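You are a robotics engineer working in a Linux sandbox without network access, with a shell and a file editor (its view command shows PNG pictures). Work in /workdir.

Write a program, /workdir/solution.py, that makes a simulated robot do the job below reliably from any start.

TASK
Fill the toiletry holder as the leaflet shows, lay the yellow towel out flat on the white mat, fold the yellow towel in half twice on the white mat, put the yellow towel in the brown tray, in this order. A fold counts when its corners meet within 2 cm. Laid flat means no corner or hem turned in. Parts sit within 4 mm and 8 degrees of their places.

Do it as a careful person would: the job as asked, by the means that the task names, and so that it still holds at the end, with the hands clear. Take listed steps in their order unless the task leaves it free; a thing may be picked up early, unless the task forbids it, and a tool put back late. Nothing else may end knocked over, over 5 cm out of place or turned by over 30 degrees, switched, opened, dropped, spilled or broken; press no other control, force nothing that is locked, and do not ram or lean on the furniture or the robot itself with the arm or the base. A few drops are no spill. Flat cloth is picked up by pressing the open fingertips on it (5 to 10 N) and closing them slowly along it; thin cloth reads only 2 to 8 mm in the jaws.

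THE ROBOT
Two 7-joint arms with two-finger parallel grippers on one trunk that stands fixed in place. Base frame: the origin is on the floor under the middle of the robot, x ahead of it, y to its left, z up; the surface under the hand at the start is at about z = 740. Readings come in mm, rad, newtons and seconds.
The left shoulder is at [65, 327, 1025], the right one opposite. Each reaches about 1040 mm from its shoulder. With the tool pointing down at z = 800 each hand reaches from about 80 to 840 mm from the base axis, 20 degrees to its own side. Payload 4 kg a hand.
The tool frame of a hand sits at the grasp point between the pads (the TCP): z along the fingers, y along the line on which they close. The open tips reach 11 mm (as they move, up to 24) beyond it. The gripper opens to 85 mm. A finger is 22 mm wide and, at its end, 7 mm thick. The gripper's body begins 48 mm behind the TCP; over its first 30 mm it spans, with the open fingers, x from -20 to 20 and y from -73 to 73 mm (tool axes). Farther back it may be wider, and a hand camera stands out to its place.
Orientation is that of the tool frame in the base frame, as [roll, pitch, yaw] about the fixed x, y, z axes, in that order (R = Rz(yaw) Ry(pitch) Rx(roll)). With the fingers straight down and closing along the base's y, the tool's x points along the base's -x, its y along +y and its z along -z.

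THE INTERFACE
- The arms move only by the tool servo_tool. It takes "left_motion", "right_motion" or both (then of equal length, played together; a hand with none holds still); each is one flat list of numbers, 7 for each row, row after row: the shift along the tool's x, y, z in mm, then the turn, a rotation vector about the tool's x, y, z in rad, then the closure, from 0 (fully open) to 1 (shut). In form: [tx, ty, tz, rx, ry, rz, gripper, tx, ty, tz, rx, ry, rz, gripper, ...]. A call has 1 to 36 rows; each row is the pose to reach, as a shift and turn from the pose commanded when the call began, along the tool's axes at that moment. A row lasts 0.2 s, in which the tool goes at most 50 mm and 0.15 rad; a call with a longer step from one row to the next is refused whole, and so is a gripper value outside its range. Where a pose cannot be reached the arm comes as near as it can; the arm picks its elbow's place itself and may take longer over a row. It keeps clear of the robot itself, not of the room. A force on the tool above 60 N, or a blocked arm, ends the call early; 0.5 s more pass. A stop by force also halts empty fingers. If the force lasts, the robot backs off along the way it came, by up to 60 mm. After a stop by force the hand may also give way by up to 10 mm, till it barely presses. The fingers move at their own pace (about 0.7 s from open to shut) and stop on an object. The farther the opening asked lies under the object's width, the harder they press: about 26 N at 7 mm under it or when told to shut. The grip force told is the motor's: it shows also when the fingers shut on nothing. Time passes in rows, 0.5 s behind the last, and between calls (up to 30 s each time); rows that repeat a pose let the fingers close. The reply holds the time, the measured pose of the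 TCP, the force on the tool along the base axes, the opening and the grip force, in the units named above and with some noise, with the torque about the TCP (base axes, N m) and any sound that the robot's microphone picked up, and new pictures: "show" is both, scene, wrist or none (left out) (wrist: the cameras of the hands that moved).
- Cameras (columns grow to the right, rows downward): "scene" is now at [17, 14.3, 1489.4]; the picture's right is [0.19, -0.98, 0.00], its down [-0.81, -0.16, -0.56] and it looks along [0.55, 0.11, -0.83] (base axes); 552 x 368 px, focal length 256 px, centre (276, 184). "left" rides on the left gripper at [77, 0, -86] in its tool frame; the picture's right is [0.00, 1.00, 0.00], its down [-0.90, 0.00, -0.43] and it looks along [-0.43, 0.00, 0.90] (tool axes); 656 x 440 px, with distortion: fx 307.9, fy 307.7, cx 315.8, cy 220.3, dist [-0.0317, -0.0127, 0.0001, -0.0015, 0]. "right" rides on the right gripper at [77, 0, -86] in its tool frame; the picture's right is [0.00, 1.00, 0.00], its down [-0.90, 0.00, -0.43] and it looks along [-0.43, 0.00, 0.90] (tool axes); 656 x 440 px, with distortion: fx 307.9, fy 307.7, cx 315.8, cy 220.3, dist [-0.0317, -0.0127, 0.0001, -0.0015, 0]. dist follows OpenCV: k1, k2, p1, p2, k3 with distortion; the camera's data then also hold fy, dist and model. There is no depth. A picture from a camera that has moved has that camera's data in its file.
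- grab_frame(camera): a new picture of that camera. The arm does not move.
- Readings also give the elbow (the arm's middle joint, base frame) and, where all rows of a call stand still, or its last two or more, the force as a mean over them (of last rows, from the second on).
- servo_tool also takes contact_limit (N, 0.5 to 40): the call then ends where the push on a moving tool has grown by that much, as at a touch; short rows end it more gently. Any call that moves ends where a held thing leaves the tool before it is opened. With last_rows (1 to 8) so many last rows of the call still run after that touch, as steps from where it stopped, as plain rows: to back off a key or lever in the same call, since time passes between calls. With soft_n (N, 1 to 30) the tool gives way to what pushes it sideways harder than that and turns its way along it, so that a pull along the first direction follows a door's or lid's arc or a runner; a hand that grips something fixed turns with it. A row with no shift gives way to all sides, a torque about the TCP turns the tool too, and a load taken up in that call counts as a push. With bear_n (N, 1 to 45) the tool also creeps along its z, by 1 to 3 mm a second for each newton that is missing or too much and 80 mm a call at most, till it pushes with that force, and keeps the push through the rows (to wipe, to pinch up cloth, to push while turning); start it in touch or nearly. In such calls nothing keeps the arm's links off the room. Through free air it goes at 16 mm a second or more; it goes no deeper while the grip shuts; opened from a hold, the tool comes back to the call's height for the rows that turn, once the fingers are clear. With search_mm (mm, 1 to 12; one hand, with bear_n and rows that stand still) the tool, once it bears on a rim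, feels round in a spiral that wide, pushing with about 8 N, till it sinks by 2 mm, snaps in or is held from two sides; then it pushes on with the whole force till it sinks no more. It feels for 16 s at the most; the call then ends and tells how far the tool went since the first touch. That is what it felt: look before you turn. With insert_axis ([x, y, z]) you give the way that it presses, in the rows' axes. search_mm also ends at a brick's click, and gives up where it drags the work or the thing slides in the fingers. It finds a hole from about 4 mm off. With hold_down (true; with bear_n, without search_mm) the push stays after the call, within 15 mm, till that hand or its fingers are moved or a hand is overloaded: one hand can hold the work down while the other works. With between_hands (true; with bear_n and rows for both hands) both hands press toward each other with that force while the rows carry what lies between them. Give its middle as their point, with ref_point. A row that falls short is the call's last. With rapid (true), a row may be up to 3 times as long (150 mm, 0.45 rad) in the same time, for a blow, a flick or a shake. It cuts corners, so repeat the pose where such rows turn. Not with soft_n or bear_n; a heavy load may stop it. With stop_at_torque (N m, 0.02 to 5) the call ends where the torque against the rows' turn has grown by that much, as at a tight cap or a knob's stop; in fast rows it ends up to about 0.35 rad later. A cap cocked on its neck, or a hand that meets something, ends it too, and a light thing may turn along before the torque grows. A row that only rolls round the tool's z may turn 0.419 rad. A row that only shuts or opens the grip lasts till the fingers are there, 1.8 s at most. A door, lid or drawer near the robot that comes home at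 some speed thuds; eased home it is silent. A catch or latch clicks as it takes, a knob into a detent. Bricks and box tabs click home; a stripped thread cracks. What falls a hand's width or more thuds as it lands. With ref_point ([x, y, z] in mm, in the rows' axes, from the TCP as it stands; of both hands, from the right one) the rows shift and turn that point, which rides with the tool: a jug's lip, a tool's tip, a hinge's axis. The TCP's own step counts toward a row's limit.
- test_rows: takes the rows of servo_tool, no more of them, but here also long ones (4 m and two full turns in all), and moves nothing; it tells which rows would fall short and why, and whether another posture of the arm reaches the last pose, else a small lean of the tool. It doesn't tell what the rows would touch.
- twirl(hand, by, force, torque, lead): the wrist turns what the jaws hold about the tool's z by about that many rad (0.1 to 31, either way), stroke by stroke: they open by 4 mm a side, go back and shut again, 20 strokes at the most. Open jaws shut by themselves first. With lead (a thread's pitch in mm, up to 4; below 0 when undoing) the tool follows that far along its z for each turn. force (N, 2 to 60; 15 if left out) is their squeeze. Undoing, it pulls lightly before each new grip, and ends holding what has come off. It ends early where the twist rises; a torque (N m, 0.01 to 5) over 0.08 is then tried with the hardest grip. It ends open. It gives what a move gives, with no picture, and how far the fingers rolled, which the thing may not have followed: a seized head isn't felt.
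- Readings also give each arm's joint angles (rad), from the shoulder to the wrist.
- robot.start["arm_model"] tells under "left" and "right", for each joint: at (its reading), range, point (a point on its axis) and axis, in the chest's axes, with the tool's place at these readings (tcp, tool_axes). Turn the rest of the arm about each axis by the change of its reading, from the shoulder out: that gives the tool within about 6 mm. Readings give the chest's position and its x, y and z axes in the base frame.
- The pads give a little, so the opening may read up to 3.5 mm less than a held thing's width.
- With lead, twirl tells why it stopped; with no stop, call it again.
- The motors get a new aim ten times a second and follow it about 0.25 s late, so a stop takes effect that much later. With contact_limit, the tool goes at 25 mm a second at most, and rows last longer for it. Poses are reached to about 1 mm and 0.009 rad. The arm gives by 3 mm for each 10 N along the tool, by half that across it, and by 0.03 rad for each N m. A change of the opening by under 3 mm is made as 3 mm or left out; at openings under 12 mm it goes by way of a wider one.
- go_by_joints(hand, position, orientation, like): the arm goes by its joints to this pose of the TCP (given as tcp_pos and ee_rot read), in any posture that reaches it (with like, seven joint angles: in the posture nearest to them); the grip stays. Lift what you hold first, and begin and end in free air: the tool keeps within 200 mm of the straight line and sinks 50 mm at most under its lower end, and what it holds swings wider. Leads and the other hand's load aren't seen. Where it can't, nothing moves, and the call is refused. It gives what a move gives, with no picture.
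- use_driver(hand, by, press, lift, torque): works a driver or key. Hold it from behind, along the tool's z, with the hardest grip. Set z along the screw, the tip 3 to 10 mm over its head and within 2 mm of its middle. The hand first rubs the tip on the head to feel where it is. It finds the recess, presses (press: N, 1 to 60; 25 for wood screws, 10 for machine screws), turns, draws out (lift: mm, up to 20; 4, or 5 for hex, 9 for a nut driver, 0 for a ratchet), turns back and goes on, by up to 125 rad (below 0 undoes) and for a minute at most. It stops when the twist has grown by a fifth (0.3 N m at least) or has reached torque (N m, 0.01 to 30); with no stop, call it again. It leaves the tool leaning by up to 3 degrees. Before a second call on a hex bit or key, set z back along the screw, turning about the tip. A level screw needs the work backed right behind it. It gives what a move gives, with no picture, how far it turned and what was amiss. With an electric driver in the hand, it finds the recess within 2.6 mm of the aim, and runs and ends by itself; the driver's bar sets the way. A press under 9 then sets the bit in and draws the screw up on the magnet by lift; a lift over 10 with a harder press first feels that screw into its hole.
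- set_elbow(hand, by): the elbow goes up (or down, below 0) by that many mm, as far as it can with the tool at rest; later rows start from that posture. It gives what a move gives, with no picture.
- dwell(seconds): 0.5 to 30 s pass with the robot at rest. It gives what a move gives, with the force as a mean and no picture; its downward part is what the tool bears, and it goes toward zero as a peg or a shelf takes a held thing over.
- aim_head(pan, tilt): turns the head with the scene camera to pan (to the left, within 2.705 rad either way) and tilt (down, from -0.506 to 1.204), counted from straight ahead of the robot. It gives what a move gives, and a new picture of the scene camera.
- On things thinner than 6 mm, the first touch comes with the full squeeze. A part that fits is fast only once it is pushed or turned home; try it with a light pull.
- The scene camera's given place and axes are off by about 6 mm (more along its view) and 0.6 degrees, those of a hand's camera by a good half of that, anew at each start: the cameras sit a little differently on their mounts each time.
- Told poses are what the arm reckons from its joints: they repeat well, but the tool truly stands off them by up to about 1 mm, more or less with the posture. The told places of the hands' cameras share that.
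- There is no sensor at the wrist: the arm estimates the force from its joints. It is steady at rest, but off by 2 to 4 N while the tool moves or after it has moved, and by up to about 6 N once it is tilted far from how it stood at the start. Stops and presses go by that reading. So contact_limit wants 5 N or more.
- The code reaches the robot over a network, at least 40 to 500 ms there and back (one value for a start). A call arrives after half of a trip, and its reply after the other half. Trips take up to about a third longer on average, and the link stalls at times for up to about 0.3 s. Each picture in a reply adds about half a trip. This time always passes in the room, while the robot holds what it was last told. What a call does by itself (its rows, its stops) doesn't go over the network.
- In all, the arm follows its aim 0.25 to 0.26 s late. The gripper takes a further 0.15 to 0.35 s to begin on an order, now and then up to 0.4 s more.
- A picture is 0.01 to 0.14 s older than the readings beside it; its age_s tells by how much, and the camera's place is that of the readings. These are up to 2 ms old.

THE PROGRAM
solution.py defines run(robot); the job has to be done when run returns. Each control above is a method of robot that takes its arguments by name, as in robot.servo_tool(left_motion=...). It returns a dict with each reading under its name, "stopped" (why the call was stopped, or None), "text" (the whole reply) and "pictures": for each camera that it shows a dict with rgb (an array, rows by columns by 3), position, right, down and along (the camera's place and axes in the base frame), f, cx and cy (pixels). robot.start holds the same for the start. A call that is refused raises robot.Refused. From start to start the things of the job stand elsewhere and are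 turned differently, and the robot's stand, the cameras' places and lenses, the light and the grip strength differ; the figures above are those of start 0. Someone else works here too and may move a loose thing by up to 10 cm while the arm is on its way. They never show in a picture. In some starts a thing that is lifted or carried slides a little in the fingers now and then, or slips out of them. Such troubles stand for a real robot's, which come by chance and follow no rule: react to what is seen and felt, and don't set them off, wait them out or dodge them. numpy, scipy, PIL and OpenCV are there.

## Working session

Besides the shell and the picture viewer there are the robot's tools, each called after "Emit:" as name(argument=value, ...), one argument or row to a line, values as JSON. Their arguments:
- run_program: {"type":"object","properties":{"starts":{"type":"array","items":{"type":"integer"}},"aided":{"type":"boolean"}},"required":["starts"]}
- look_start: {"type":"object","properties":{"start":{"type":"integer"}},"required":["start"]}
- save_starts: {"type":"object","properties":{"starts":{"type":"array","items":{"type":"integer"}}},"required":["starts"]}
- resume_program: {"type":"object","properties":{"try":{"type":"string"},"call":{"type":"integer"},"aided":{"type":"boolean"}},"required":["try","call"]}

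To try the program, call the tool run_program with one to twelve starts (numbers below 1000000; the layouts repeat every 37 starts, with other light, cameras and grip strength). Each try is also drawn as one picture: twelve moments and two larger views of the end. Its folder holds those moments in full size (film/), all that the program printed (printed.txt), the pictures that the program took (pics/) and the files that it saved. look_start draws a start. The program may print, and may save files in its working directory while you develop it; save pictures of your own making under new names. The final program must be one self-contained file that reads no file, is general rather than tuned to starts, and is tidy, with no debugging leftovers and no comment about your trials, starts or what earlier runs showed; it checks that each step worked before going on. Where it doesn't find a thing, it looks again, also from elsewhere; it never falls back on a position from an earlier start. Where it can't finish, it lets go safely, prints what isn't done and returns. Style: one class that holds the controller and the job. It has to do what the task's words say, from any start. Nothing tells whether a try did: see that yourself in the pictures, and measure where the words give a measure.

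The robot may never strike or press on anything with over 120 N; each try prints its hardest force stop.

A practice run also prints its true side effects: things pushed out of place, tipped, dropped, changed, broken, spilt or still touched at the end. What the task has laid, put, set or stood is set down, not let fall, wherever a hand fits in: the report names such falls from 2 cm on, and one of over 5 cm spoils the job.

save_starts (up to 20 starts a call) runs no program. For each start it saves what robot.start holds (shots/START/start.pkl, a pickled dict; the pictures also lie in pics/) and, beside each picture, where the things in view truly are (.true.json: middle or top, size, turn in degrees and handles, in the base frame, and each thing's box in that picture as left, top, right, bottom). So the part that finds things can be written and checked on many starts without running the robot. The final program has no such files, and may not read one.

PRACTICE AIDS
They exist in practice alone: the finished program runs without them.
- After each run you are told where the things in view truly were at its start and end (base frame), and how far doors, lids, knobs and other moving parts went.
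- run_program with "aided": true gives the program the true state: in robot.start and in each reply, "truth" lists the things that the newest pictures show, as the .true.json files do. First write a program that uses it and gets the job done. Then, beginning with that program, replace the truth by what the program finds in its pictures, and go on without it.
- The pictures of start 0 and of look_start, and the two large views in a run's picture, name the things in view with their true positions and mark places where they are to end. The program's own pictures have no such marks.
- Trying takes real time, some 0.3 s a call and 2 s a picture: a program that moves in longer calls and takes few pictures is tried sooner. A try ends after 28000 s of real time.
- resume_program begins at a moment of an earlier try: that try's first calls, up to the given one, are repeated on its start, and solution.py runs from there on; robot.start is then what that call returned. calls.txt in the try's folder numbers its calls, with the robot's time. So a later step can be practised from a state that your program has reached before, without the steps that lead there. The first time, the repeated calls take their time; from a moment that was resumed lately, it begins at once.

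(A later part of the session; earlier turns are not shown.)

```bash
cd /workdir; cat dev/x_r.py; echo ------; cat /tmp/m.py; echo -----; cat dev/mk.sh; cat dev/x_all.py dev/x_tow.py dev/harness.py
```

```text
TRACE=[]
def fold(self, outline, layers, V, P=None):
        def stage(points, z, lean, opening=0.0):
            poses = {hand: np.array([*point, TABLE + z, bearing(way) + 90, *(lean * way), opening])
                     for hand, point in zip(HANDS, points)}
            if layers == 2:
                poses["left"][4:6] -= 12 * across(way)
                poses["right"][3:6] += [-180, *(12 * across(way))]
            return poses
        def snap():
            if SNAP:
                for h in HANDS: self.look(h)
        inset, short, shear, lean, depth, W, plean = PAR[layers]
        level = 9 + 10 * layers
        left, right, right_goal, left_goal = np.roll(self.corners(outline), -1 - layers, 0)
        way = unit(left_goal + right_goal - left - right) if layers == 1 else unit(left_goal - left)
        inward = np.array([[-1], [1]]) * across(way)
        if layers == 2:  # the open side of the strip has no single corner
            end = outline[(outline - left) @ inward[0] > 100]
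            right = left + 146 * inward[0] + np.percentile((end - left) @ way, 3) * way
        starts = np.array([left, right]) + inset * inward
        goals = starts + (np.array([left_goal, right_goal]) - starts) @ way[:, None] * way
        self.pinch(stage(starts + depth * way, 4 * layers, plean, W), outline, way); snap()
        self.haul([stage(starts + share * (goals - starts), z, tilt)
                   for share, z, tilt in ((0.12 + (W + depth - 54) / 290, 35, 6), (0.27, 80, 5), (0.51, 125, 0), (0.72, 85, 0))], step=20, rest=2)
        corners = np.array([self.corner_near(self.look(hand), goal, way - side)
                            for hand, goal, side in zip(HANDS, (left_goal, right_goal), inward)])
        aside = (corners - [left, right]).mean(0) if layers == 1 else corners[0] - left_goal
        goals += ((corners - goals) @ way)[:, None] * way + (shear + aside @ across(way)) * across(way)
        points = goals - short * way
        self.haul([stage(points - 10 * way, level + 15, lean / 2), stage(points, level, lean)], step=20); snap()
        V(self, stage, points, way, level, lean, snap)
        self.carry([{hand: self.changed(self.pose(hand), z=900) for hand in HANDS}])
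        self.towel = (3 * goals + starts).mean(0) / 4
def pinned(self, stage, points, way, level, lean, snap):
    z=level-7
    self.carry([stage(points, z, lean)],step=4)
    self.carry([stage(points + o/2*way, z, lean, o) for o in (10,20,30)],rest=2); snap()
    self.carry([stage(points + o/2*way, z, lean, o) for o in (40,50,60,70,80)],rest=2); snap()
    self.carry([stage(points + 40*way, z+25, lean, 80)],step=5)
def rel(j,o,tag):
    T=np.array(j.robot.truth['yellow towel']['own_corners']); m,ax,sd=j.box(o); T=T[ORDER]
    log('  REL',tag,'box',sd.round(),'area %.3f'%(j.area(o)/290**2),((T[1:,:2]-T[0,:2])@ax.T).round().astype(int).tolist(),(T[:,2]-740).tolist())
def transfer(j,outline,s0=-25,aside=15,W=76,path=((67,92,10),(39,62,10),(12,32,5),(0,20,0),(0,16,0))):
    def stage(s, z, lean, opening=0.0):
        point = middle + s * way - aside * across(way)
        return {"right": np.array([*point, TABLE + z, bearing(way) - 90, *(lean * way), opening])}
    def say(tag):
        T=np.array(j.robot.truth['yellow towel']['own_corners'])[ORDER]; p=j.pose('right')
        log('  REL    ',tag,'w%.0f'%j.width('right'),np.c_[(T[:,:2]-p[:2])@np.array([way,across(way)]).T,T[:,2]-p[2]].round().astype(int).tolist())
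    middle, (way, _), _ = j.box(outline)
    j.make_room("right")
    j.pinch(stage(s0, 14, 0, W), outline, way, 16); s1=s0+(W-20)/2; say('pinch')
    j.haul([stage(s1, 125, 0)], step=20)
    middle=j.seen['mat']['place'][:2]+[30,-40]; way=heading(0)
    j.haul([stage(s1+path[0][0], 125, path[0][2])], step=18); say('hang')
    j.haul([stage(s1+s,z,l) for s,z,l in path], step=14); say('land')
    j.look('right')
    for a,b in ((18,50),(50,84)): r=j.work_jaws({'right':[a,a,*np.linspace(a,b,8),b,b]},way,bear_n=7); say('open %s z%.0f'%(r,j.pose('right')[2]-740)); j.look('right')
    j.move({'right':[j.changed(j.pose('right'),z=765)]},step=20); j.look('right')
    j.move({'right':[j.changed(j.pose('right'),z=900)]},step=20); j.towel=middle
SNAP=False
------
PAR={1:(12,32,11,0,16,38,6), 2:(19,34,2,8,16,38,8)}
def TT(j): return np.array(j.robot.truth['yellow towel']['own_corners'])
def main(j):
    global ORDER
    log('CLEARED')
    fold(j,j.view_towel(),2,pinned); o=j.view_towel(); ORDER=np.argsort(TT(j)[:,2]); rel(j,o,'start')
    A=(5,20,76,((20,70,0),(15,45,0),(0,22,0),(0,16,0)))
    transfer(j,o,*A); o=j.view_towel(); rel(j,o,A[:3]); m,(way,_),sd=j.box(o); j.make_room('right')
    p=m+(sd[0]/2-55)*way-20*across(way)
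    def st(z): return {'right':np.array([*p,TABLE+z,bearing(way),0,0,70])}
    j.carry([st(90)]); j.carry([st(12)],step=8,rest=6,contact_limit=15); log('  REL pat',j.pose('right')[2]-740,j.state['right_ft_force']); j.carry([st(160)]); rel(j,j.view_towel(),'pat')
-----
#!/bin/bash
# mk.sh [experiment file] : build solution.py ; without argument the clean program
cd /workdir
if [ -z "$1" ]; then cat src/*.py > solution.py; else cat src/*.py $1 dev/harness.py > solution.py; fi
python3 -m py_compile solution.py && wc -l solution.py
python3 dev/smoke.py
TRACE=['find','fit','take','insert','best_grip','is_seated','track_holder','set_down','can_carry']
def main(j): j.run()
TRACE=['can_carry']
def main(j):
    j.survey(); log('CLEARED',_short(j.seen['mat']))
    j.tend_towel(); j.withdraw()


# ======== development harness
import pickle, time, functools, traceback, builtins
np.set_printoptions(precision=1, suppress=True, linewidth=250)
_log = open('log.txt', 'w')
def log(*a):
    builtins.print(*a, file=_log, flush=True)
def _short(x):
    if isinstance(x, dict):
        if 'hsv' in x: return '<%s %s>' % (x['camera'], x.get('n'))
        if 'place' in x and 'turn' in x: return '{%s yaw %.1f tilt %.1f %s}' % (x['place'], bearing(x['turn'][:, 0]), np.degrees(np.arccos(min(1, x['turn'][2, 2]))), ' '.join('%s %.2f' % (k, x[k]) for k in ('score', 'support') if k in x))
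        return '{' + ', '.join('%s: %s' % (k, _short(v)) for k, v in x.items()) + '}'
    if isinstance(x, (list, tuple)): return '[' + ', '.join(_short(v) for v in x[:8]) + ']'
    if isinstance(x, np.ndarray): return str(x).replace('\n', '') if x.size < 17 else '<arr>'
    if isinstance(x, float): return '%.2f' % x
    return '<fn>' if callable(x) else str(x)
class Proxy:
    def __init__(s, r): s.r = r; s.start = r.start; s.Refused = r.Refused; s.n = 0; s.tape = []; s.truth = {}; s.t0 = time.time(); s.see(r.start)
    def see(s, rep):
        T = rep.get('truth', []); T = T['things'] if isinstance(T, dict) else T
        for t in T:
            if t['name'] == 'yellow towel' and s.truth.get(t['name']) != t: log('      TOWEL', np.array(t['own_corners']).astype(int).tolist(), t['lies_open'], t['top_z'])
            elif t['name'] in s.truth and 'foot_top_z' in t and 'foot_top_z' in s.truth[t['name']] and s.truth[t['name']]['centre'] != t['centre']: log('      TRUE', t['name'], t['centre'], t['yaw'], t['tilt'])
            if t['name'] not in s.truth or 'centre' in t or 'centre' not in s.truth[t['name']]: s.truth[t['name']] = t
    def __getattr__(s, name):
        def f(**kw):
            rep = getattr(s.r, name)(**kw); s.n += 1
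            if name == 'test_rows': log(s.n, 'test', rep['text'][:400].replace('\n', ' / '), int(time.time() - s.t0)); return rep
            hs = [h for h in HANDS if h + '_motion' in kw or kw.get('hand') == h]
            log(s.n, name[:5], {k: v for k, v in kw.items() if 'motion' not in k and k not in ('like', 'orientation', 'position')} or '', ' | '.join('%s n%d p%s F%s w%s g%s' % (h[0], len(kw.get(h + '_motion', [])) // 7, rep[h + '_tcp_pos'], rep[h + '_ft_force'], rep[h + '_gripper_width'], rep[h + '_grip_force']) for h in hs), (rep.get('stopped') or '')[:70].replace('stopped in ','').replace('the force on the tool changed by as much','touch'), rep.get('clock'), int(time.time() - s.t0))
            for l in rep['text'].split('\n'):
                if not l.startswith(('clock', 'left_', 'right_', 'left joints', 'right joints', 'chest', 'head', 'truth')) and l.strip() and l!='taken' and l!=rep.get('stopped'): log('    >', l[:260])
            s.see(rep)
            return rep
        return f
def _trace(name):
    f = getattr(Job, name)
    def g(self, *a, **k):
        try: r = f(self, *a, **k)
        except Setback as e:
            log('  !', name, _short(a), e); raise
        log('  .', name, _short(a), '->', _short(r)); return r
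    setattr(Job, name, g)
for _n in TRACE: _trace(_n)
_look = Job.look
def _look2(self, c):
    v = _look(self, c); v['n'] = self.robot.n; return v
Job.look = _look2
KEEP=('opening','gain','mount','seen','filled','held','towel','pinched','tried')
def checkpoint(j): pickle.dump({k: getattr(j, k) for k in KEEP}, open('state_%d.pkl' % j.robot.n, 'wb'))
_vt = Job.view_towel
def _vt2(j):
    checkpoint(j); n0=j.robot.n; o = _vt(j); C=j.corners(o); T=np.array(j.robot.truth.get('yellow towel',{}).get('own_corners',np.zeros((4,3))))
    log('  OUT from %d area %.2f'%(n0,j.area(o)/290**2),'box',j.box(o)[2].round(),'fill %.2f'%(j.area(o)/j.box(o)[2].prod()),'rel',(j.box(o)[0]-j.seen['mat']['place'][:2]).round(),'hems',np.linalg.norm(C-np.roll(C,-1,0),axis=1).round(),'tips',j.tips(o)[1].round(),'folds',j.folds(o),
        'gaps',sorted(int(round(np.linalg.norm(T[i,:2]-T[k,:2]))) for i in range(4) for k in range(i)),'open',j.robot.truth.get('yellow towel',{}).get('lies_open'))
    return o
Job.view_towel = _vt2
_cm = Job.clear_mat
def _cm2(j): checkpoint(j); log('  CLEAR from %d room %.0f'%(j.robot.n,j.room_on_mat())); _cm(j); log('  CLEARED room %.0f'%j.room_on_mat(),_short(j.seen['holder']))
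Job.clear_mat = _cm2
def print(*a): log('  SAY',*a)
def run(robot):
    j = Job(Proxy(robot))
    if 'STATE' in globals():
        import base64; j.robot.n=STATE[0]; j.__dict__.update(pickle.loads(base64.b64decode(STATE[1])))
    try: main(j)
    except Exception: traceback.print_exc(file=_log); builtins.print(traceback.format_exc()[-120:])
    log('mount', {k: v.round(2).tolist() for k, v in j.mount.items()}); _log.flush()
```

```bash
cd /workdir; cat src/a_head.py src/b_motion.py src/e_sight.py
```

```text
"""Fill the toiletry holder, then spread the towel on the mat, fold it twice and put it in the tray.

Lengths are in mm and angles in degrees. A hand's pose is [x, y, z, yaw, lean x, lean y, opening]:
the place of its shut fingertips, the bearing of its camera, and the way the fingers lean from
straight down.
"""
from itertools import permutations

import cv2
import numpy as np
from scipy.ndimage import gaussian_filter1d, maximum_filter1d
from scipy.optimize import least_squares
from scipy.spatial.transform import Rotation

HANDS = ("left", "right")
SHOULDER = {"left": np.array([60.0, 330.0, 1025.0]), "right": np.array([60.0, -330.0, 1025.0])}
FULL_OPENING = 85.3
TIP = 24.0  # from the TCP to the shut fingertips
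CAMERA = np.array([77.0, 0.0, -86.0 - TIP])  # from the shut fingertips, in the tool's axes
UP = np.array([0.0, 0.0, 1.0])
# The hand as balls [x, y, z, radius] about the shut fingertips; those of a finger ride on its pad.
FINGER_BALLS = np.array([[x, y, z, r] for x in (-7, 7)
                         for y, z, r in ((3.5, -4, 4), (8, -22, 6), (17, -38, 8), (24, -52, 8))], float)
BODY_BALLS = np.array([[0, 48, -88, 18], [0, 15, -95, 22], [0, 10, -125, 36], [0, 0, -170, 48], [0, 0, -230, 48],
                       [50, 10, -135, 20], [82, 12, -118, 19], [82, 32, -118, 19]], float)
DIRECTIONS = np.array([d / np.linalg.norm(d) for d in np.mgrid[-2:3, -2:3, -2:3].reshape(3, -1).T if d.any()])

TABLE = 740.0
TABLE_RGB = np.array([0.37, 0.48, 0.487])  # in white light
TOWEL = 290.0
HOLDER_SIZE = (176.0, 112.0, 28.0)
RECESS_DEPTH = 20.0
SOAP_SIZE = (50.0, 20.0, 45.0)
MAT_SIZE = (340.0, 350.0, 2.0)
TRAY_SIZE = (215.0, 215.0, 24.0)
BOTTLE_RINGS = (((13, -43), (16, -39), (16, 15), (15, 19), (12.5, 23)), ((11.75, 23), (11.75, 43)))
LABEL = 22.0

# The leaflet's steps, with each part's place in the holder as seen from above.
LEAFLET = {"orange": (-54, 28), "green": (0, 28), "blue": (54, 28),
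           "purple": (-54, -28), "red": (0, -28), "soap": (54, -28)}
BOTTLES = [name for name in LEAFLET if name != "soap"]

# Hue, its tolerance, least and most saturation, least brightness.
COLOURS = {"orange": (22, 6, 0.36, 1, 0.3), "green": (112, 28, 0.15, 1, 0.2), "blue": (218, 13, 0.27, 1, 0.2),
           "purple": (293, 30, 0.13, 1, 0.2), "red": (2, 10, 0.31, 1, 0.2), "soap": (0, 17, 0.07, 0.31, 0.36),
           "holder": (38, 8, 0.22, 0.6, 0.3), "tray": (20, 12, 0.2, 0.55, 0.15), "mat": (0, 180, 0, 0.09, 0.5),
           "towel": (43, 13, 0.3, 1, 0.2)}


class Setback(Exception):
    """A step did not come out as it should."""


def unit(v):
    return np.asarray(v, float) / max(np.linalg.norm(v), 1e-9)


def heading(angle):
    return np.array([np.cos(np.radians(angle)), np.sin(np.radians(angle))])


def bearing(v):
    return np.degrees(np.arctan2(v[1], v[0]))


def across(v):
    return np.array([-v[1], v[0]])


def wrap(angle, period=360.0):
    return (angle + period / 2) % period - period / 2


def turn(rotation_vector):
    return Rotation.from_rotvec(np.radians(rotation_vector)).as_matrix()


def frame(pose):
    """The tool's axes at a pose."""
    return turn([pose[5], -pose[4], 0]) @ turn(pose[3] * UP) @ np.diag([1.0, -1.0, -1.0])


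def ring(radius, z, count=36):
    return np.array([[*(radius * heading(a)), z] for a in np.arange(count) * 360 / count])


def rounded_box(size, radius, flat=False):
    """Points whose hull is a box with round edges; with flat, only its upright edges are round."""
    corners = np.array([[x, y, z] for x in (-1, 1) for y in (-1, 1) for z in (-1, 1)])
    inner = np.array(size) / 2 - radius * np.array([1, 1, 0 if flat else 1])
    levels = (0,) if flat else (-1, -0.7, 0, 0.7, 1)
    ball = np.vstack([ring(radius * np.sqrt(1 - s * s), radius * s, 8) for s in levels])
    return ((corners * inner)[:, None] + ball).reshape(-1, 3)


class Job:
    def __init__(self, robot):
        self.robot = robot
        self.state = dict(robot.start)
        self.opening = {h: FULL_OPENING for h in HANDS}
        self.gain = {}
        self.mount = {camera: np.zeros(6) for camera in (*HANDS, "scene")}
        self.seen = {}
        self.filled = []
        self.held = None
        self.towel = None
        self.pinched = {}
        self.tried = []
        self.shapes = {name: [np.vstack([ring(*r) for r in part]) for part in BOTTLE_RINGS] for name in BOTTLES}
        self.shapes.update(soap=[rounded_box(SOAP_SIZE, 2.5)], holder=[rounded_box(HOLDER_SIZE, 2, True)],
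                           mat=[rounded_box(MAT_SIZE, 12, True)], tray=[rounded_box(TRAY_SIZE, 10, True)])
        self.extents = {name: [(part @ DIRECTIONS.T).max(0) for part in parts] for name, parts in self.shapes.items()}

    # ---------------------------------------------------------------- arms

    def pose(self, hand):
        axes = Rotation.from_euler("xyz", self.state[hand + "_ee_rot"]).as_matrix()
        return self.pose_at(hand, self.state[hand + "_tcp_pos"] + TIP * axes[:, 2], axes, self.opening[hand])

    @staticmethod
    def pose_at(hand, tips, axes, opening):
        lean = unit(axes[:2, 2]) * np.degrees(np.arccos(np.clip(-axes[2, 2], -1, 1)))
        yaw = bearing(turn([-lean[1], lean[0], 0]) @ axes[:, 0])
        outward = bearing(tips - SHOULDER[hand])
        return np.array([*tips, outward + wrap(yaw - outward), *lean, opening])

    @staticmethod
    def changed(pose, shift=(0, 0, 0), z=None, opening=None):
        pose = np.array(pose, float)
        pose[:3] += shift
        pose[2] = pose[2] if z is None else z
        pose[6] = pose[6] if opening is None else opening
        return pose

    def width(self, hand):
        return self.state[hand + "_gripper_width"]

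    @staticmethod
    def slack(hand, pose):
        """Roughly how far, in mm, a pose lies inside what the arm reaches with its elbow up."""
        upper_arm, forearm, wrist_to_tips = 420.8, 314.4, 309.5 + TIP
        fingers = frame(pose)[:, 2]
        wrist = pose[:3] - wrist_to_tips * fingers - SHOULDER[hand]
        span = np.linalg.norm(wrist)
        if not 270 < span < 705:
            return min(705 - span, span - 270)
        slope = np.arcsin(wrist[2] / span) - np.arccos((span ** 2 + forearm ** 2 - upper_arm ** 2) / (2 * span * forearm))
        bend = np.degrees(np.arccos(np.append(unit(wrist[:2]) * np.cos(slope), np.sin(slope)) @ fingers))
        roll = abs(pose[3] - bearing(wrist))
        return min(705 - span, span - 270, 3 * (108 - bend), 3 * (152 - roll))

    @staticmethod
    def balls(pose):
        """Balls that cover a hand at this pose: their centres, their radii, and which lie behind the fingertips."""
        half = np.vstack([FINGER_BALLS + [0, pose[6] / 2, 0, 0], BODY_BALLS])
        balls = np.vstack([half, half * [1, -1, 1, 1]])
        return pose[:3] + balls[:, :3] @ frame(pose).T, balls[:, 3], balls[:, 2] < -30

    def clearance(self, pose, ignore=()):
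        """The least gap between a hand at this pose and the things seen on the table."""
        centres, radii, behind = self.balls(pose)
        gaps = [(centres[:, 2] - radii - TABLE)[behind].min()]
        for name, thing in self.seen.items():
            if name not in ignore and name != "mat":
                along = (centres - thing["place"]) @ thing["turn"] @ DIRECTIONS.T
                gaps += [((along - extent).max(1) - radii).min() for extent in self.extents[name]]
        return min(gaps)

    def arrange(self, poses, pinching=False):
        """The hands' poses, leaning as far as their reach, each other and the things on the table demand.

        Each keeps the height of its lowest edge. Hands that are to pinch keep their two fingertips
        level with each other as far as they can.
        """
        def dip(pose):
            return abs(frame(pose)[2, :2]) @ [11, pose[6] / 2 + 7]

        def leaned(x):
            new = {}
            for (hand, pose), (along, aside) in zip(poses.items(), x.reshape(-1, 2)):
                lean = along * heading(pose[3]) + aside * heading(pose[3] + 90) / (6 if pinching else 1)
                lowest_edge = 7 * np.tanh(along / 15) * heading(pose[3]) * pinching
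                new[hand] = pose + [*lowest_edge, 0, 0, *lean, 0]
                new[hand][2] += dip(new[hand]) - dip(pose)
            return new

        def misfit(x):
            new = leaned(x)
            room = [self.slack(hand, pose) - 8 for hand, pose in new.items()]
            room += [(self.clearance(pose) - 10) / 2 for pose in new.values()]
            if len(new) == 2:
                (left, left_radii, _), (right, right_radii, _) = map(self.balls, new.values())
                room.append((np.linalg.norm(left[:, None] - right, axis=2) - left_radii[:, None] - right_radii).min() - 16)
            return np.append(0.12 * x, np.minimum(room, 0))

        return leaned(least_squares(misfit, np.zeros(2 * len(poses)), x_scale=20, max_nfev=15, ftol=1e-3).x)

    def within_reach(self, hand, pose):
        """The pose, leaning toward or away from the shoulder as far as the reach demands."""
        outward = unit((pose[:3] - SHOULDER[hand])[:2])
        options = [np.array(pose) + [0, 0, 0, 0, *(lean * outward), 0] for lean in sorted(range(-30, 61), key=abs)]
        return max(options, key=lambda option: min(self.slack(hand, option), 0))

    def motion(self, hand, poses):
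        """Poses as the flat list of rows that the robot takes."""
        now = self.pose(hand)
        axes = frame(now)
        return [float(v) for pose in poses for v in (
            *(pose[:3] - TIP * frame(pose)[:, 2] - now[:3] + TIP * axes[:, 2]) @ axes,
            *Rotation.from_matrix(axes.T @ frame(pose)).as_rotvec(), np.clip(1 - pose[6] / FULL_OPENING, 0, 1))]

    def play(self, rows, **options):
        """Run rows of poses, one list for each hand. Returns why they ended early, or None."""
        for first in range(0, len(next(iter(rows.values()))), 36):
            part = {hand: poses[first:first + 36] for hand, poses in rows.items()}
            reply = self.robot.servo_tool(**{hand + "_motion": self.motion(hand, part[hand]) for hand in part}, **options)
            self.state.update(reply)
            self.opening.update({hand: poses[-1][6] for hand, poses in part.items()})
            miss = max(np.linalg.norm(self.pose(hand)[:6] - poses[-1][:6]) for hand, poses in part.items())
            if reply["stopped"] or ("out of reach" in reply["text"] and miss > 4):
                return reply["stopped"] or "out of reach"
        return None

    def follow(self, paths, step=42, rest=1, **options):
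        """Take the hands in step through their lists of poses. Returns why they ended early, or None."""
        rows = {hand: [self.pose(hand)] for hand in paths}
        for goals in zip(*paths.values()):
            legs = [np.asarray(goal, float) - rows[hand][-1] for hand, goal in zip(paths, goals)]
            count = int(max(max(np.linalg.norm(leg[:3]) / step, np.linalg.norm(leg[3:6]) / 7) for leg in legs)) + 1
            for hand, leg in zip(paths, legs):
                rows[hand] += [rows[hand][-1] + leg * (i + 1) / count for i in range(count)]
        return self.play({hand: poses[1:] + poses[-1:] * rest for hand, poses in rows.items()}, **options)

    def move(self, paths, **options):
        """Follow paths that nothing should get in the way of."""
        stopped = self.follow(paths, **options)
        if stopped:
            raise Setback(f"a move ended early: {stopped}")

    def travel(self, hand, goal, height=925):
        """Go to a pose by way of a height at which the hand clears what stands on the table."""
        now = self.pose(hand)
        level = max(height, min(now[2], goal[2]))
        up = [self.within_reach(hand, self.changed(now, z=level))] if now[2] < level - 5 else []
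        over = [self.within_reach(hand, self.changed(goal, z=level))] if goal[2] < level - 5 else []
        self.move({hand: up + over + [goal]})

    def set_opening(self, hand, opening):
        self.play({hand: [self.changed(self.pose(hand), opening=opening)] * 3})

    def take_posture(self, hand):
        """Bring an arm, elbow up, to the pose from which it works."""
        side = 1 if hand == "left" else -1
        orientation = Rotation.from_matrix(frame([0, 0, 0, 90 * side, 0, 0])).as_euler("xyz").tolist()
        for x, y, z in ((450, 330, 1050), (480, 420, 1100), (520, 260, 1020)):
            try:
                return self.state.update(self.robot.go_by_joints(
                    hand=hand, position=[x, y * side, z], orientation=orientation, like=[0, 0.4, 0, 1.5, 0, 1.2, -1.57]))
            except self.robot.Refused:
                continue
        raise Setback(f"the {hand} arm cannot take its posture")

    def over(self, hand, point, height, yaw, lean=(0, 0)):
        """A pose with the hand's camera at a height above a point, which it sees clear of the fingers."""
        aside = max(0.22 - unit(lean) @ heading(yaw) * np.tan(np.radians(np.linalg.norm(lean))), 0) * (height - TABLE)
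        pose = np.array([*(point[:2] + aside * heading(yaw)), height, yaw, *lean, self.opening[hand]], float)
        return self.changed(pose, -frame(pose) @ CAMERA)

    def vantage(self, hand, point, height):
        """A pose from which the hand's camera sees a wide field round a point, clear of the fingers."""
        for lean in range(12, 50, 2):
            aside = np.tan(np.radians(12 - lean)) * (height - TABLE)
            pose = np.array([point[0] + aside, point[1], height, 0, lean, 0, FULL_OPENING * (self.opening[hand] > 0)])
            pose = self.changed(pose, -frame(pose) @ CAMERA)
            if self.slack(hand, pose) > 8:
                break
        return pose

    # ---------------------------------------------------------------- seeing the towel

    def silhouette(self, view, near, within=280):
        """The towel's outline on the table, counter-clockwise with a point each mm, or None if it is not in view."""
        h, s, _ = np.moveaxis(view["hsv"], -1, 0)
        yellow = self.likeness(view, "towel") * (abs(wrap(h - COLOURS["towel"][0])) < 2 * COLOURS["towel"][1])
        core = self.mask(view, "towel") & (s > 0.38)
        if "holder" in self.seen:
            holder = self.seen["holder"]
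            block = holder["place"] + rounded_box(np.add(HOLDER_SIZE, 8), 1, True) @ holder["turn"].T
            cover = np.zeros(core.shape, np.uint8)
            cv2.fillConvexPoly(cover, cv2.convexHull(self.project(view, block).round().astype(np.int32)), 1)
            yellow, core = yellow * (cover == 0), core & (cover == 0)
        half, level = 480, TABLE + 6
        yellow, core = (self.from_above(view, image, near, half, level, 1) for image in (yellow, core))
        _, labels = cv2.connectedComponents(cv2.erode(np.uint8(core > 0.5), np.ones((7, 7))))
        weights = np.bincount(labels[half - within:half + within, half - within:half + within].ravel())[1:]
        if not weights.size or weights.max() < 0.06 * within ** 2:
            return None
        core = labels == weights.argmax() + 1
        cloth = (yellow > 0.42 * np.median(yellow[core])) & (cv2.dilate(np.uint8(core), np.ones((31, 31))) > 0)
        contours, _ = cv2.findContours(cv2.morphologyEx(np.uint8(cloth), cv2.MORPH_OPEN, np.ones((3, 3))),
                                       cv2.RETR_EXTERNAL, cv2.CHAIN_APPROX_NONE)
        contour = max(contours, key=cv2.contourArea)
        contour = contour[::1 if cv2.contourArea(contour, True) > 0 else -1, 0] + (np.array(near[:2]) - half)
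        closed = gaussian_filter1d(contour, 1.5, axis=0, mode="wrap")[[*range(len(contour)), 0]]
        run = np.append(0, np.linalg.norm(np.diff(closed, axis=0), axis=1).cumsum())
        return np.array([np.interp(np.arange(run[-1]), run, coordinate) for coordinate in closed.T]).T

    @staticmethod
    def area(outline):
        return cv2.contourArea(outline.astype(np.float32))

    @staticmethod
    def box(outline):
        """The middle, axes and side lengths of the least rectangle round an outline; the first axis is nearest x."""
        angle = wrap(cv2.minAreaRect(outline.astype(np.float32))[2], 90)
        axes = np.array([heading(angle), heading(angle + 90)])
        local = outline @ axes.T
        return (local.min(0) + local.max(0)) / 2 @ axes, axes, np.ptp(local, axis=0)

    def corners(self, outline):
        """The corners of a squarish outline: near right, far right, far left, near left."""
        axes = self.box(outline)[1]
        diagonals = np.array([[-1, -1], [1, -1], [1, 1], [-1, 1]]) @ axes
        return outline[(outline @ diagonals.T).argmax(0)] + 1.5 * diagonals

    @staticmethod
    def tips(outline):
        """The outline's pointed places, each with how far it is from a clean right angle."""
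        def bend(arm):
            back, ahead = outline - np.roll(outline, arm, 0), np.roll(outline, -arm, 0) - outline
            return wrap(bearing(ahead.T) - bearing(back.T))

        sharp = bend(14)
        peaks = np.flatnonzero((sharp > 40) & (sharp == maximum_filter1d(sharp, 31, mode="wrap")))
        return peaks, (abs(sharp - 85) + abs(bend(40) - 88))[peaks] / 2

    def view_towel(self):
        """Look at the towel from high above, following it if it has been moved. Returns its outline."""
        mat = self.seen["mat"]["place"][:2]
        elsewhere = [mat + offset for offset in ((-70, -380), (0, 0), (150, -330), (0, -650), (0, 300))]
        for _ in range(9):
            if self.towel is None and not elsewhere:
                break
            near = elsewhere.pop(0) if self.towel is None else self.towel
            hand = "left" if near[1] > -100 else "right"
            self.make_room(hand)
            self.travel(hand, self.vantage(hand, near, 1200))
            outline = self.silhouette(self.look(hand), near)
            self.towel = None if outline is None else self.box(outline)[0]
            if outline is not None and np.linalg.norm(self.towel - near) < 45:
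                return outline
        raise Setback("the towel is not to be seen")

    def lies_as_seen(self, view, outline, point):
        """Whether a close view shows the towel's edge near a point where the outline has it."""
        distance = np.linalg.norm(outline - point[:2], axis=1)
        near = distance < distance.min() + 50
        inward = across((np.roll(outline, -3, 0) - np.roll(outline, 3, 0)).T).T[near] / 6
        agreed = []
        for depth in (8, -8):
            points = np.c_[outline[near] + depth * inward, np.full(near.sum(), TABLE + 6)]
            yellow = self.sample(self.mask(view, "towel"), self.project(view, points)[None])[0] > 0.5
            agreed += list((yellow == (depth > 0))[~self.hidden(view, "towel", points)])
        return len(agreed) < 20 or np.mean(agreed) > 0.75
```

```bash
cd /workdir; cat src/f_cloth.py src/z_run.py
```

```text
    # ---------------------------------------------------------------- handling cloth

    def carry(self, stages, **options):
        """Take the hands in step through stages, each a pose for each hand. Returns why they ended early, or None."""
        stages = [self.arrange(stage) for stage in stages]
        return self.follow({hand: [stage[hand] for stage in stages] for hand in stages[0]}, **options)

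    def can_carry(self, stages):
        """Whether the two arms get through the stages."""
        stages = [self.arrange(stage) for stage in stages]
        motions = {hand + "_motion": self.motion(hand, [stage[hand] for stage in stages]) for hand in HANDS}
        try:
            return "fall short" not in self.robot.test_rows(**motions)["text"]
        except self.robot.Refused:
            return False

    def holding(self):
        """The hands that have cloth between their fingers."""
        return [hand for hand in self.pinched if self.opening[hand] == 0 and self.width(hand) > 1.5]

    def haul(self, stages, one_is_enough=False, **options):
        """Carry cloth through stages."""
        stopped = self.carry(stages, **options)
        if stopped and one_is_enough and len(self.holding()) == 1:
            stopped = self.carry(stages, **options)
        if stopped or len(self.holding()) < (1 if one_is_enough else len(self.pinched)):
            raise Setback(f"the towel has not come along: {stopped or 'the fingers are empty'}")

    def work_jaws(self, openings, still=(0, 0), **options):
        """Take the jaws through lists of openings, while the finger on the side still stays in its place.

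        Returns why they ended early, or None.
        """
        # A slight rise and fall keeps the rows from waiting for the fingers.
        return self.play({hand: [self.changed(self.pose(hand), [*np.multiply(still, (steps[0] - opening) / 2), 0.3 * (i % 2)],
                                              opening=opening) for i, opening in enumerate(steps)]
                          for hand, steps in openings.items()}, **options)

    def pinch(self, grips, outline, still=(0, 0), ridge=4):
        """Press the open fingertips on the cloth and close them slowly along it."""
        self.pinched = grips = self.arrange(grips, pinching=True)
        if self.carry([{hand: self.changed(grip, z=z) for hand, grip in grips.items()} for z in (900, 815)]):
            raise Setback("the hands cannot get at the towel")
        for hand, grip in grips.items():
            if not self.lies_as_seen(self.look(hand), outline, grip):
                raise Setback("the towel has moved")
        self.move({hand: [self.changed(grip, 24 * UP)] for hand, grip in grips.items()}, step=20, rest=0)
        self.follow({hand: [grip] for hand, grip in grips.items()}, step=5, contact_limit=7)
        for _ in range(3):
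            starts = {hand: min(self.width(hand), grip[6]) for hand, grip in grips.items()}
            count = int(max(max(starts.values()) - ridge - 9, 0) / 3.6) + 1
            if not self.work_jaws({hand: [start] * 3 + [*np.linspace(start, min(start, ridge + 9), count)] + [ridge] * 3
                                   for hand, start in starts.items()}, still, bear_n=8):
                break
        self.play({hand: [self.changed(self.pose(hand), opening=0)] * 3 for hand in grips})
        for _ in range(2):  # jaws that have stalled on the ridge of cloth grip firmly from a fresh start
            weak = [hand for hand in self.holding() if self.state[hand + "_grip_force"] < 12]
            if weak:
                self.work_jaws({hand: [12] * 3 + [0] * 4 for hand in weak})
        if len(self.holding()) < len(grips):
            raise Setback("missed the towel")

    def let_go(self):
        """Lay what the hands hold of the towel back where they took it, open them and rise."""
        holding = self.holding()
        if holding:
            self.carry([{hand: self.changed(self.pinched[hand], 40 * UP, opening=0) for hand in holding}], step=20)
        if holding:
            self.carry([{hand: self.changed(self.pose(hand), z=TABLE + 10) for hand in holding}], step=5, contact_limit=8)
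        self.work_jaws({hand: [np.clip(self.width(hand) + 30, self.opening[hand], FULL_OPENING)] * 4 for hand in HANDS})
        self.carry([{hand: self.changed(self.pose(hand), z=max(self.pose(hand)[2], 900)) for hand in HANDS}])

    # ---------------------------------------------------------------- spreading the towel

    def towel_place(self):
        """Where the middle of the flat towel is to lie."""
        mat = self.seen["mat"]["place"]
        return mat[:2] + [np.interp(mat[0], (530, 630), (-1, -11)), np.clip(self.room_on_mat() - TOWEL / 2 - 30, -30, -12)]

    def hems(self, outline):
        """Ways to lift the towel, the likeliest to unfold it first.

        Each is two pinches on the ends of what looks like a hem, and the way along x in which the
        cloth is to trail when it is laid down.
        """
        def pinch_at(corner, way):
            side = np.roll(outline, -corner, 0)[way * np.arange(8, 69, 10)]
            inward = unit(side[4] - side[0])
            kink = np.ptp(wrap(bearing(np.diff(side, axis=0).T) - bearing(inward)))
            point = side[2] + np.interp(spread, (0, 0.2), (6, 11)) * way * across(inward)
            used = sum(np.linalg.norm(outline[corner] - place) < 60 for place in self.tried[-4:])
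            on_tray = self.lies_on(point, "tray", np.add(TRAY_SIZE, 30))
            return np.append(point, bearing(inward)), kink / 3 + 15 * used + 40 * on_tray

        tips = dict(zip(*self.tips(outline)))
        for direction in np.array([heading(angle) for angle in range(0, 360, 45)]):
            if all(np.linalg.norm(outline[(outline @ direction).argmax()] - outline[tip]) > 50 for tip in tips):
                tips[(outline @ direction).argmax()] = 50
        spread = max(self.area(outline) / TOWEL ** 2 - 0.45, 0)
        options = []
        for first, second in permutations(tips, 2):
            (left, left_flaw), (right, right_flaw) = pinch_at(first, -1), pinch_at(second, 1)
            length = np.linalg.norm(outline[second] - outline[first])
            inward = across(unit(outline[second] - outline[first]))
            if np.linalg.norm(left[:2] - right[:2]) > 65 and length < TOWEL + 20:
                bulge = ((outline[first] - outline) @ inward).max()
                whole = abs(length - TOWEL + 5) < 13 and max(tips[first], tips[second]) < 12 and bulge < 10
                cost = (tips[first] + tips[second] + left_flaw + right_flaw + spread * max(TOWEL - 10 - length, 0)
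                        + bulge / 3 + abs(wrap(np.array([left[2], right[2]]) - bearing(inward))).sum() / 8 - 25 * whole)
                options += [(cost + abs(bearing(trail * inward)) / 15, dict(zip(HANDS[::trail], (left, right))), trail)
                            for trail in (1, -1) if abs(bearing(trail * inward)) < 125]
        return [option[1:] for option in sorted(options, key=lambda option: option[0])]

    def spread(self, outline):
        """Lift the towel by two corners, draw the hem taut, and lay the towel down on the mat."""
        def abreast(middle, z, apart, swing=0.0, lean=0.0, opening=0.0):
            return {hand: np.array([*(middle + side * apart / 2 * heading(90 + swing * wrap(bearing(hem) - 90))), z,
                                    yaws[hand] + swing * (grips[hand][3] - yaws[hand]), lean, 0, opening])
                    for hand, side in zip(HANDS, (1, -1))}

        def at(s, z, apart, opening=0.0):
            """The hands at a distance from where the held hem is to lie."""
            lean = np.interp(z, (775, 995), (0, 28)) * (trail > 0)
            return abreast(self.towel_place() + [trail * (s - TOWEL / 2 - 7), 0], z, apart, 0, lean, opening)

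        for pinches, trail in self.hems(outline)[:8]:
            grips, yaws = {}, {}
            for hand, side in zip(HANDS, (1, -1)):
                point, swing = pinches[hand][:2], wrap(pinches[hand][2] - bearing([trail, 0]))
                roll = 90 * side + swing - bearing(point - SHOULDER[hand][:2])
                yaws[hand] = 90 * side * (1 if abs(roll) < 140 else -1)
                grips[hand] = np.array([*point, TABLE + 4, yaws[hand] + swing, 0, 0, 40])
            hem, start = grips["left"][:2] - grips["right"][:2], (grips["left"][:2] + grips["right"][:2]) / 2
            apart = min(np.linalg.norm(hem) - 4, TOWEL - 30)
            goal = self.towel_place() + [68 * trail, 0]
            lift = [{hand: self.changed(grip, z=800, opening=0) for hand, grip in grips.items()},
                    *(abreast(start + share * (goal - start), z, apart, swing)
                      for share, z, swing in ((0, 870, 0.9), (0.15, 940, 0.55), (0.5, 1020, 0.1))), at(220, 1040, apart)]
            if self.can_carry([{hand: self.changed(grip, z=900) for hand, grip in grips.items()}, grips, *lift]):
                break
        else:
            raise Setback("the arms cannot get at a hem of the towel")
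        self.tried += [grip[:2] for grip in grips.values()]
        self.pinch(grips, outline)
        self.haul(lift[:1], step=20)
        self.haul(lift[1:], True, step=36)
        if apart < TOWEL - 45 and len(self.holding()) == 2:
            self.carry([at(220, 1040, TOWEL - 16)], step=4, contact_limit=6)
            apart = np.linalg.norm(self.pose("left")[:2] - self.pose("right")[:2]) - 6
        self.haul([at(s, z, apart) for s, z in ((310, 1025), (305, 995), (270, 970), (175, 890), (95, 810), (54, 775))],
                  True, step=30, rest=0)
        self.haul([at(s, z, apart) for s, z in ((57, 760), (63, 747))], True, step=10, rest=0)
        # As they open, the outer fingers smooth the hem out.
        self.carry([*(at(63 - 5 * i, 745, apart, 10 * i) for i in range(1, 6)), *(at(33, z, apart, 50) for z in (745, 775))],
                   rest=0)
        self.carry([{hand: self.changed(self.pose(hand), z=900) for hand in HANDS}])
        self.tried = [pose[:2] for pose in at(15, 0, apart).values()]
        self.towel = self.towel_place()

    # ---------------------------------------------------------------- the job

    def folds(self, outline):
        """How many neat folds an outline shows, or None if the towel lies untidily."""
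        corners, (length, width) = self.corners(outline), self.box(outline)[2]
        hems = np.linalg.norm(corners - np.roll(corners, 1, 0), axis=1)
        if self.area(outline) > 0.92 * TOWEL ** 2 and hems.min() > TOWEL - 20:
            return 0 if (self.tips(outline)[1] < 14).sum() == 4 else None
        if self.area(outline) > 0.85 * length * width and hems.min() > TOWEL / 2 - 15 and width < TOWEL / 2 + 16:
            if abs(length - TOWEL - 5) < 18:
                return 1
            if abs(length - TOWEL / 2 - 5) < 15:
                return 2
        return None

    def lies_on(self, points, name, size):
        thing = self.seen[name]
        return (abs((points - thing["place"][:2]) @ thing["turn"][:2, :2]) < np.array(size[:2]) / 2).all()

    def is_put_away(self, outline):
        """Whether the towel lies in the tray and is still folded."""
        sides = self.box(outline)[2]
        return (self.lies_on(outline, "tray", np.add(TRAY_SIZE, 6)) and sides.max() < TOWEL / 2 + 28
                and self.area(outline) > max(0.2 * TOWEL ** 2, 0.8 * sides.prod()))

    def tend_towel(self):
        """Spread, fold and put away the towel, judging after each step what it needs next."""
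        self.view_tray()
        self.calibrate("right", "tray")
        reached, setbacks, laid_in_tray = None, 0, False
        for _ in range(30):
            try:
                outline = self.view_towel()
                if laid_in_tray and not self.is_put_away(outline):
                    self.view_tray()
                if laid_in_tray and self.is_put_away(outline):
                    return
                folds, laid_in_tray = self.folds(outline), False
                in_order = folds == 0 or (None not in (folds, reached) and folds <= reached + 1)
                in_place = folds == reached == 2 or self.lies_on(outline, "mat", np.add(MAT_SIZE, 30))
                reached = folds if in_order and in_place and setbacks < 3 else None
                if reached == 2:
                    self.put_in_tray(outline)
                    laid_in_tray = True
                elif reached is not None:
                    self.fold(outline, reached + 1)
                elif setbacks % 4 == 3 or self.lies_on(outline.mean(0), "tray", TRAY_SIZE):
                    self.bring_to_mat(outline)
                else:
                    self.spread(outline)
                setbacks = 0
            except Setback as setback:
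                print(f"Trying again: {setback}.")
                setbacks += 1
                self.let_go()
        raise Setback("the towel does not come right")

    def withdraw(self):
        """Set down whatever the hands still hold, and park them."""
        for step in (self.free_left_hand if self.held else self.let_go,
                     lambda: self.make_room("left"), lambda: self.make_room("right")):
            try:
                step()
            except (Setback, self.robot.Refused) as trouble:
                print(f"The hands may not be clear: {trouble}.")

    def run(self):
        steps = [("finding the things", self.survey), ("filling the holder", self.fill_holder),
                 ("making room for the towel", self.clear_mat),
                 ("spreading, folding and putting away the towel", self.tend_towel),
                 ("checking the holder once more", self.fill_holder)]
        try:
            while steps:
                steps[0][1]()
                steps.pop(0)
            print("Done.")
        except (Setback, self.robot.Refused) as trouble:
            print(f"Not done: {'; '.join(name for name, _ in steps)} ({trouble}).")
        finally:
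            self.withdraw()


def run(robot):
    Job(robot).run()
```

```bash
cd /workdir; ls runs | tail -24 | tr '\n' ' '; ls runs/060_start2; for r in 058 059 060 061; do echo == $r; d=$(ls -d runs/${r}_* | head -1); grep -h REL $d/log.txt | grep -v '^  REL    ' | cut -c1-200; done; grep -n -A22 '^def transfer' runs/060_start2/*.py 2>/dev/null | cut -c1-220 | head -40
```

```text
045_start0 046_start1 046_start2 046_start33 046_start8 047_start2 048_start2 049_start2 050_start2 051_start2 052_start2 053_start10 053_start14 053_start3 053_start7 054_start2 055_start2 056_start2 057_start2 058_start2 059_start2 060_start2 061_start2 062_start2 calls.txt
film
film.png
log.txt
pics
printed.txt
solution.py
state_113.pkl
state_128.pkl
state_143.pkl
state_62.pkl
state_83.pkl
state_98.pkl
== 058
== 059
== 060
  REL start box [154. 149.] area 0.254 [[8, 0], [12, 5], [-1, 4]] [5.0, 11.0, 18.0, 26.0]
  REL (5, 25, 76) box [113. 152.] area 0.189 [[7, -2], [11, 2], [-1, -2]] [5.0, 11.0, 17.0, 22.0]
  REL (-25, 0, 76) box [108. 151.] area 0.170 [[8, 1], [11, 7], [1, 0]] [5.0, 11.0, 18.0, 22.0]
  REL (-25, 40, 76) box [114. 153.] area 0.179 [[5, -1], [6, 1], [-5, -4]] [5.0, 12.0, 18.0, 24.0]
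  REL (-15, 15, 56) box [114. 152.] area 0.178 [[5, -1], [7, 3], [-8, -6]] [5.0, 12.0, 18.0, 23.0]
== 061
  REL start box [151. 151.] area 0.253 [[8, 0], [14, 6], [9, 1]] [5.0, 10.0, 15.0, 28.0]
  REL (5, 20, 76) box [115. 154.] area 0.180 [[3, -2], [8, 3], [5, -3]] [5.0, 10.0, 14.0, 21.0]
  REL (-8, 12, 76) box [118. 153.] area 0.180 [[6, -2], [11, 2], [8, -5]] [5.0, 9.0, 13.0, 19.0]
  REL (-25, 10, 76) box [118. 155.] area 0.185 [[2, -2], [8, 4], [1, -6]] [5.0, 10.0, 16.0, 21.0]
  REL (5, 20, 76) box [109. 155.] area 0.175 [[4, -2], [8, 2], [5, -5]] [5.0, 10.0, 13.0, 21.0]
1429:def transfer(j,outline,s0=-25,aside=15,W=76,path=((67,92,10),(39,62,10),(12,32,5),(0,20,0),(0,16,0))):
1430-    def stage(s, z, lean, opening=0.0):
1431-        point = middle + s * way - aside * across(way)
1432-        return {"right": np.array([*point, TABLE + z, bearing(way) - 90, *(lean * way), opening])}
1433-    def say(tag):
1434-        T=np.array(j.robot.truth['yellow towel']['own_corners'])[ORDER]; p=j.pose('right')
1435-        log('  REL    ',tag,'w%.0f'%j.width('right'),np.c_[(T[:,:2]-p[:2])@np.array([way,across(way)]).T,T[:,2]-p[2]].round().astype(int).tolist())
1436-    middle, (way, _), _ = j.box(outline)
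1437-    j.make_room("right")
1438-    j.pinch(stage(s0, 14, 0, W), outline, way, 16); s1=s0+(W-20)/2; say('pinch')
1439-    j.haul([stage(s1, 125, 0)], step=20)
1440-    middle=j.seen['mat']['place'][:2]+[30,-40]; way=heading(0)
1441-    j.haul([stage(s1+path[0][0], 125, path[0][2])], step=18); say('hang')
1442-    j.haul([stage(s1+s,z,l) for s,z,l in path], step=14); say('land')
1443-    j.work_jaws({'right':[16,*np.linspace(16,W+2,10),W+2,W+2]},way)
1444-    j.move({'right':[j.changed(j.pose('right'),z=900)]},step=20); j.towel=middle
1445-SNAP=False
1446-PAR={1:(12,32,11,0,16,38,6), 2:(19,34,2,8,16,38,8)}
1447-def TT(j): return np.array(j.robot.truth['yellow towel']['own_corners'])
1448-def main(j):
1449-    global ORDER
1450-    log('CLEARED')
1451-    fold(j,j.view_towel(),2,pinned); o=j.view_towel(); ORDER=np.argsort(TT(j)[:,2]); rel(j,o,'start')
```

```bash
cd /workdir; for r in 056 057 058 059 062; do echo == $r; d=$(ls -d runs/${r}_* | head -1); grep -h -E 'REL|OUT' $d/log.txt | grep -v '^  REL    ' | cut -c1-170|tail -9; done; grep -A24 '^def transfer' runs/059_start2/solution.py | cut -c1-220 | tail -20;  grep -A12 '^def main' runs/059_start2/solution.py | cut -c1-260
```

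```text
== 056
  OUT from 42 area 0.97 box [298. 295.] fill 0.93 rel [-3.  9.] hems [286. 293. 286. 285.] tips [3. 4. 2. 4.] folds 0 gaps [282, 285, 285, 292, 402, 407] open 1.0
  OUT from 62 area 0.51 box [302. 148.] fill 0.96 rel [  6. -71.] hems [301. 146. 296. 143.] tips [6. 9. 4. 3.] folds 1 gaps [8, 13, 275, 283, 288, 296] open 0.52
  OUT from 90 area 0.25 box [152. 152.] fill 0.92 rel [ 78. -67.] hems [152. 147. 134. 141.] tips [13.  4. 20. 24.] folds 2 gaps [2, 5, 7, 9, 14, 16] open 0.26
  REL start box [152. 152.] area 0.252 [[7, 0], [5, 0], [-8, -4]] [5.0, 11.0, 19.0, 25.0]
  OUT from 105 area 0.22 box [141. 155.] fill 0.83 rel [ 53. -45.] hems [117. 146. 139. 141.] tips [11.  8. 12. 22. 30.] folds None gaps [4, 6, 9, 16, 20, 24] open 0.23
  REL 0 box [141. 155.] area 0.217 [[9, -3], [4, 0], [-14, -9]] [5.0, 11.0, 20.0, 24.0]
== 057
  OUT from 62 area 0.51 box [302. 148.] fill 0.95 rel [  6. -71.] hems [301. 147. 295. 144.] tips [ 4. 10.  3.  3.] folds 1 gaps [8, 13, 275, 283, 288, 296] open 0.52
== 058
  OUT from 62 area 0.51 box [301. 148.] fill 0.95 rel [  6. -71.] hems [300. 147. 295. 144.] tips [3. 9. 5. 3.] folds 1 gaps [8, 13, 275, 283, 288, 296] open 0.52
  OUT from 89 area 0.26 box [156. 151.] fill 0.93 rel [ 89. -68.] hems [149. 145. 139. 151.] tips [14. 11. 14. 22.] folds 2 gaps [3, 7, 7, 13, 14, 20] open 0.27
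== 059
  OUT from 62 area 0.51 box [301. 148.] fill 0.95 rel [  6. -71.] hems [300. 147. 295. 144.] tips [3. 9. 5. 3.] folds 1 gaps [8, 13, 275, 283, 288, 296] open 0.52
  OUT from 81 area 0.26 box [155. 152.] fill 0.91 rel [ 84. -67.] hems [150. 144. 135. 149.] tips [26. 12. 13. 17. 21.] folds 2 gaps [4, 7, 8, 10, 17, 18] open 0.27
== 062
  OUT from 62 area 0.51 box [302. 148.] fill 0.95 rel [  6. -71.] hems [300. 147. 295. 144.] tips [ 4. 10.  3.  3.] folds 1 gaps [8, 13, 275, 283, 288, 296] open 0.52
  OUT from 82 area 0.25 box [153. 148.] fill 0.93 rel [ 82. -64.] hems [151. 146. 135. 141.] tips [ 5.  9. 21. 19.] folds 2 gaps [3, 7, 7, 9, 14, 14] open 0.26
  REL start box [153. 148.] area 0.250 [[7, 0], [8, 3], [-6, 4]] [5.0, 12.0, 20.0, 23.0]
  OUT from 103 area 0.17 box [109. 154.] fill 0.87 rel [ 61. -41.] hems [ 98. 141. 107. 137.] tips [ 8. 12. 22. 30.] folds None gaps [4, 5, 6, 6, 7, 9] open 0.17
  REL (5, 20, 76) box [109. 154.] area 0.174 [[5, 2], [7, 5], [0, 6]] [5.0, 10.0, 15.0, 23.0]
  REL pat 16.700154885751203 [-0.8, 0.9, 6.7]
  OUT from 110 area 0.19 box [114. 153.] fill 0.91 rel [ 62. -40.] hems [110. 141. 110. 140.] tips [ 8. 10. 16. 28.] folds None gaps [2, 4, 5, 5, 7, 8] open 0.19
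  REL pat box [114. 153.] area 0.189 [[5, 1], [7, 5], [0, 2]] [5.0, 11.0, 18.0, 26.0]
    j.make_room("right")
    j.pinch(stage(-25, 14, 0, 76), outline, way, 16)
    j.haul([stage(3, 125, 0)], step=20)
    middle=j.seen['mat']['place'][:2]+[30,-40]; way=heading(0)
    j.haul([stage(70, 125, 10)], step=18)
    j.haul([stage(70, 92, 10), stage(42, 62, 10), stage(15, 32, 5), stage(3, 20, 0), stage(3,16,0)], step=14)
    j.work_jaws({'right':[16,*np.linspace(16,78,10),78,78]},way)
    j.move({'right':[j.changed(j.pose('right'),z=900)]},step=20); j.towel=middle
SNAP=False
PAR={1:(12,32,11,0,16,38,6), 2:(19,58,-1,5,24,54,5)}
def TT(j): return np.array(j.robot.truth['yellow towel']['own_corners'])
def main(j):
    global ORDER
    log('CLEARED')
    fold(j,j.view_towel(),2,pinned); o=j.view_towel(); ORDER=np.argsort(TT(j)[:,2]); m,(way,_),sd=j.box(o); j.make_room('right')
    def say(tag): T=TT(j)[ORDER]; log('VAR',tag,T[0,:2].tolist(),(T[1:,:2]-T[0,:2]).astype(int).tolist(),(T[:,2]-740).tolist(),'F',j.state['right_ft_force'][2])
    def st(s,t,z,op=0.,lean=0): return {'right':np.array([*(m+s*way+t*across(way)),TABLE+z,bearing(way)-90,*(lean*way),op])}
    def side(): j.carry([st(0,-30,120),{'right':np.array([*(m-135*across(way)),TABLE+45,bearing(way)-90,*(35*across(way)),85])}]); j.look('right'); j.carry([st(0,-30,120)])
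    say('start'); side()
    j.carry([st(-68,-50,60),st(-68,-50,16)],step=10); say('pressing'); j.carry([st(-68,-50,60)]); say('crease')
def main(j):
    global ORDER
    log('CLEARED')
    fold(j,j.view_towel(),2,pinned); o=j.view_towel(); ORDER=np.argsort(TT(j)[:,2]); m,(way,_),sd=j.box(o); j.make_room('right')
    def say(tag): T=TT(j)[ORDER]; log('VAR',tag,T[0,:2].tolist(),(T[1:,:2]-T[0,:2]).astype(int).tolist(),(T[:,2]-740).tolist(),'F',j.state['right_ft_force'][2])
    def st(s,t,z,op=0.,lean=0): return {'right':np.array([*(m+s*way+t*across(way)),TABLE+z,bearing(way)-90,*(lean*way),op])}
    def side(): j.carry([st(0,-30,120),{'right':np.array([*(m-135*across(way)),TABLE+45,bearing(way)-90,*(35*across(way)),85])}]); j.look('right'); j.carry([st(0,-30,120)])
    say('start'); side()
    j.carry([st(-68,-50,60),st(-68,-50,16)],step=10); say('pressing'); j.carry([st(-68,-50,60)]); say('crease')
    for z in (26,23,20):
        j.carry([st(-50,-55,50),st(-50,-55,z)],step=10); say('on'); j.carry([st(40,-55,z)],step=12,rest=0); j.carry([st(45,-55,60)]); say('stroke %d'%z)
    side()
```

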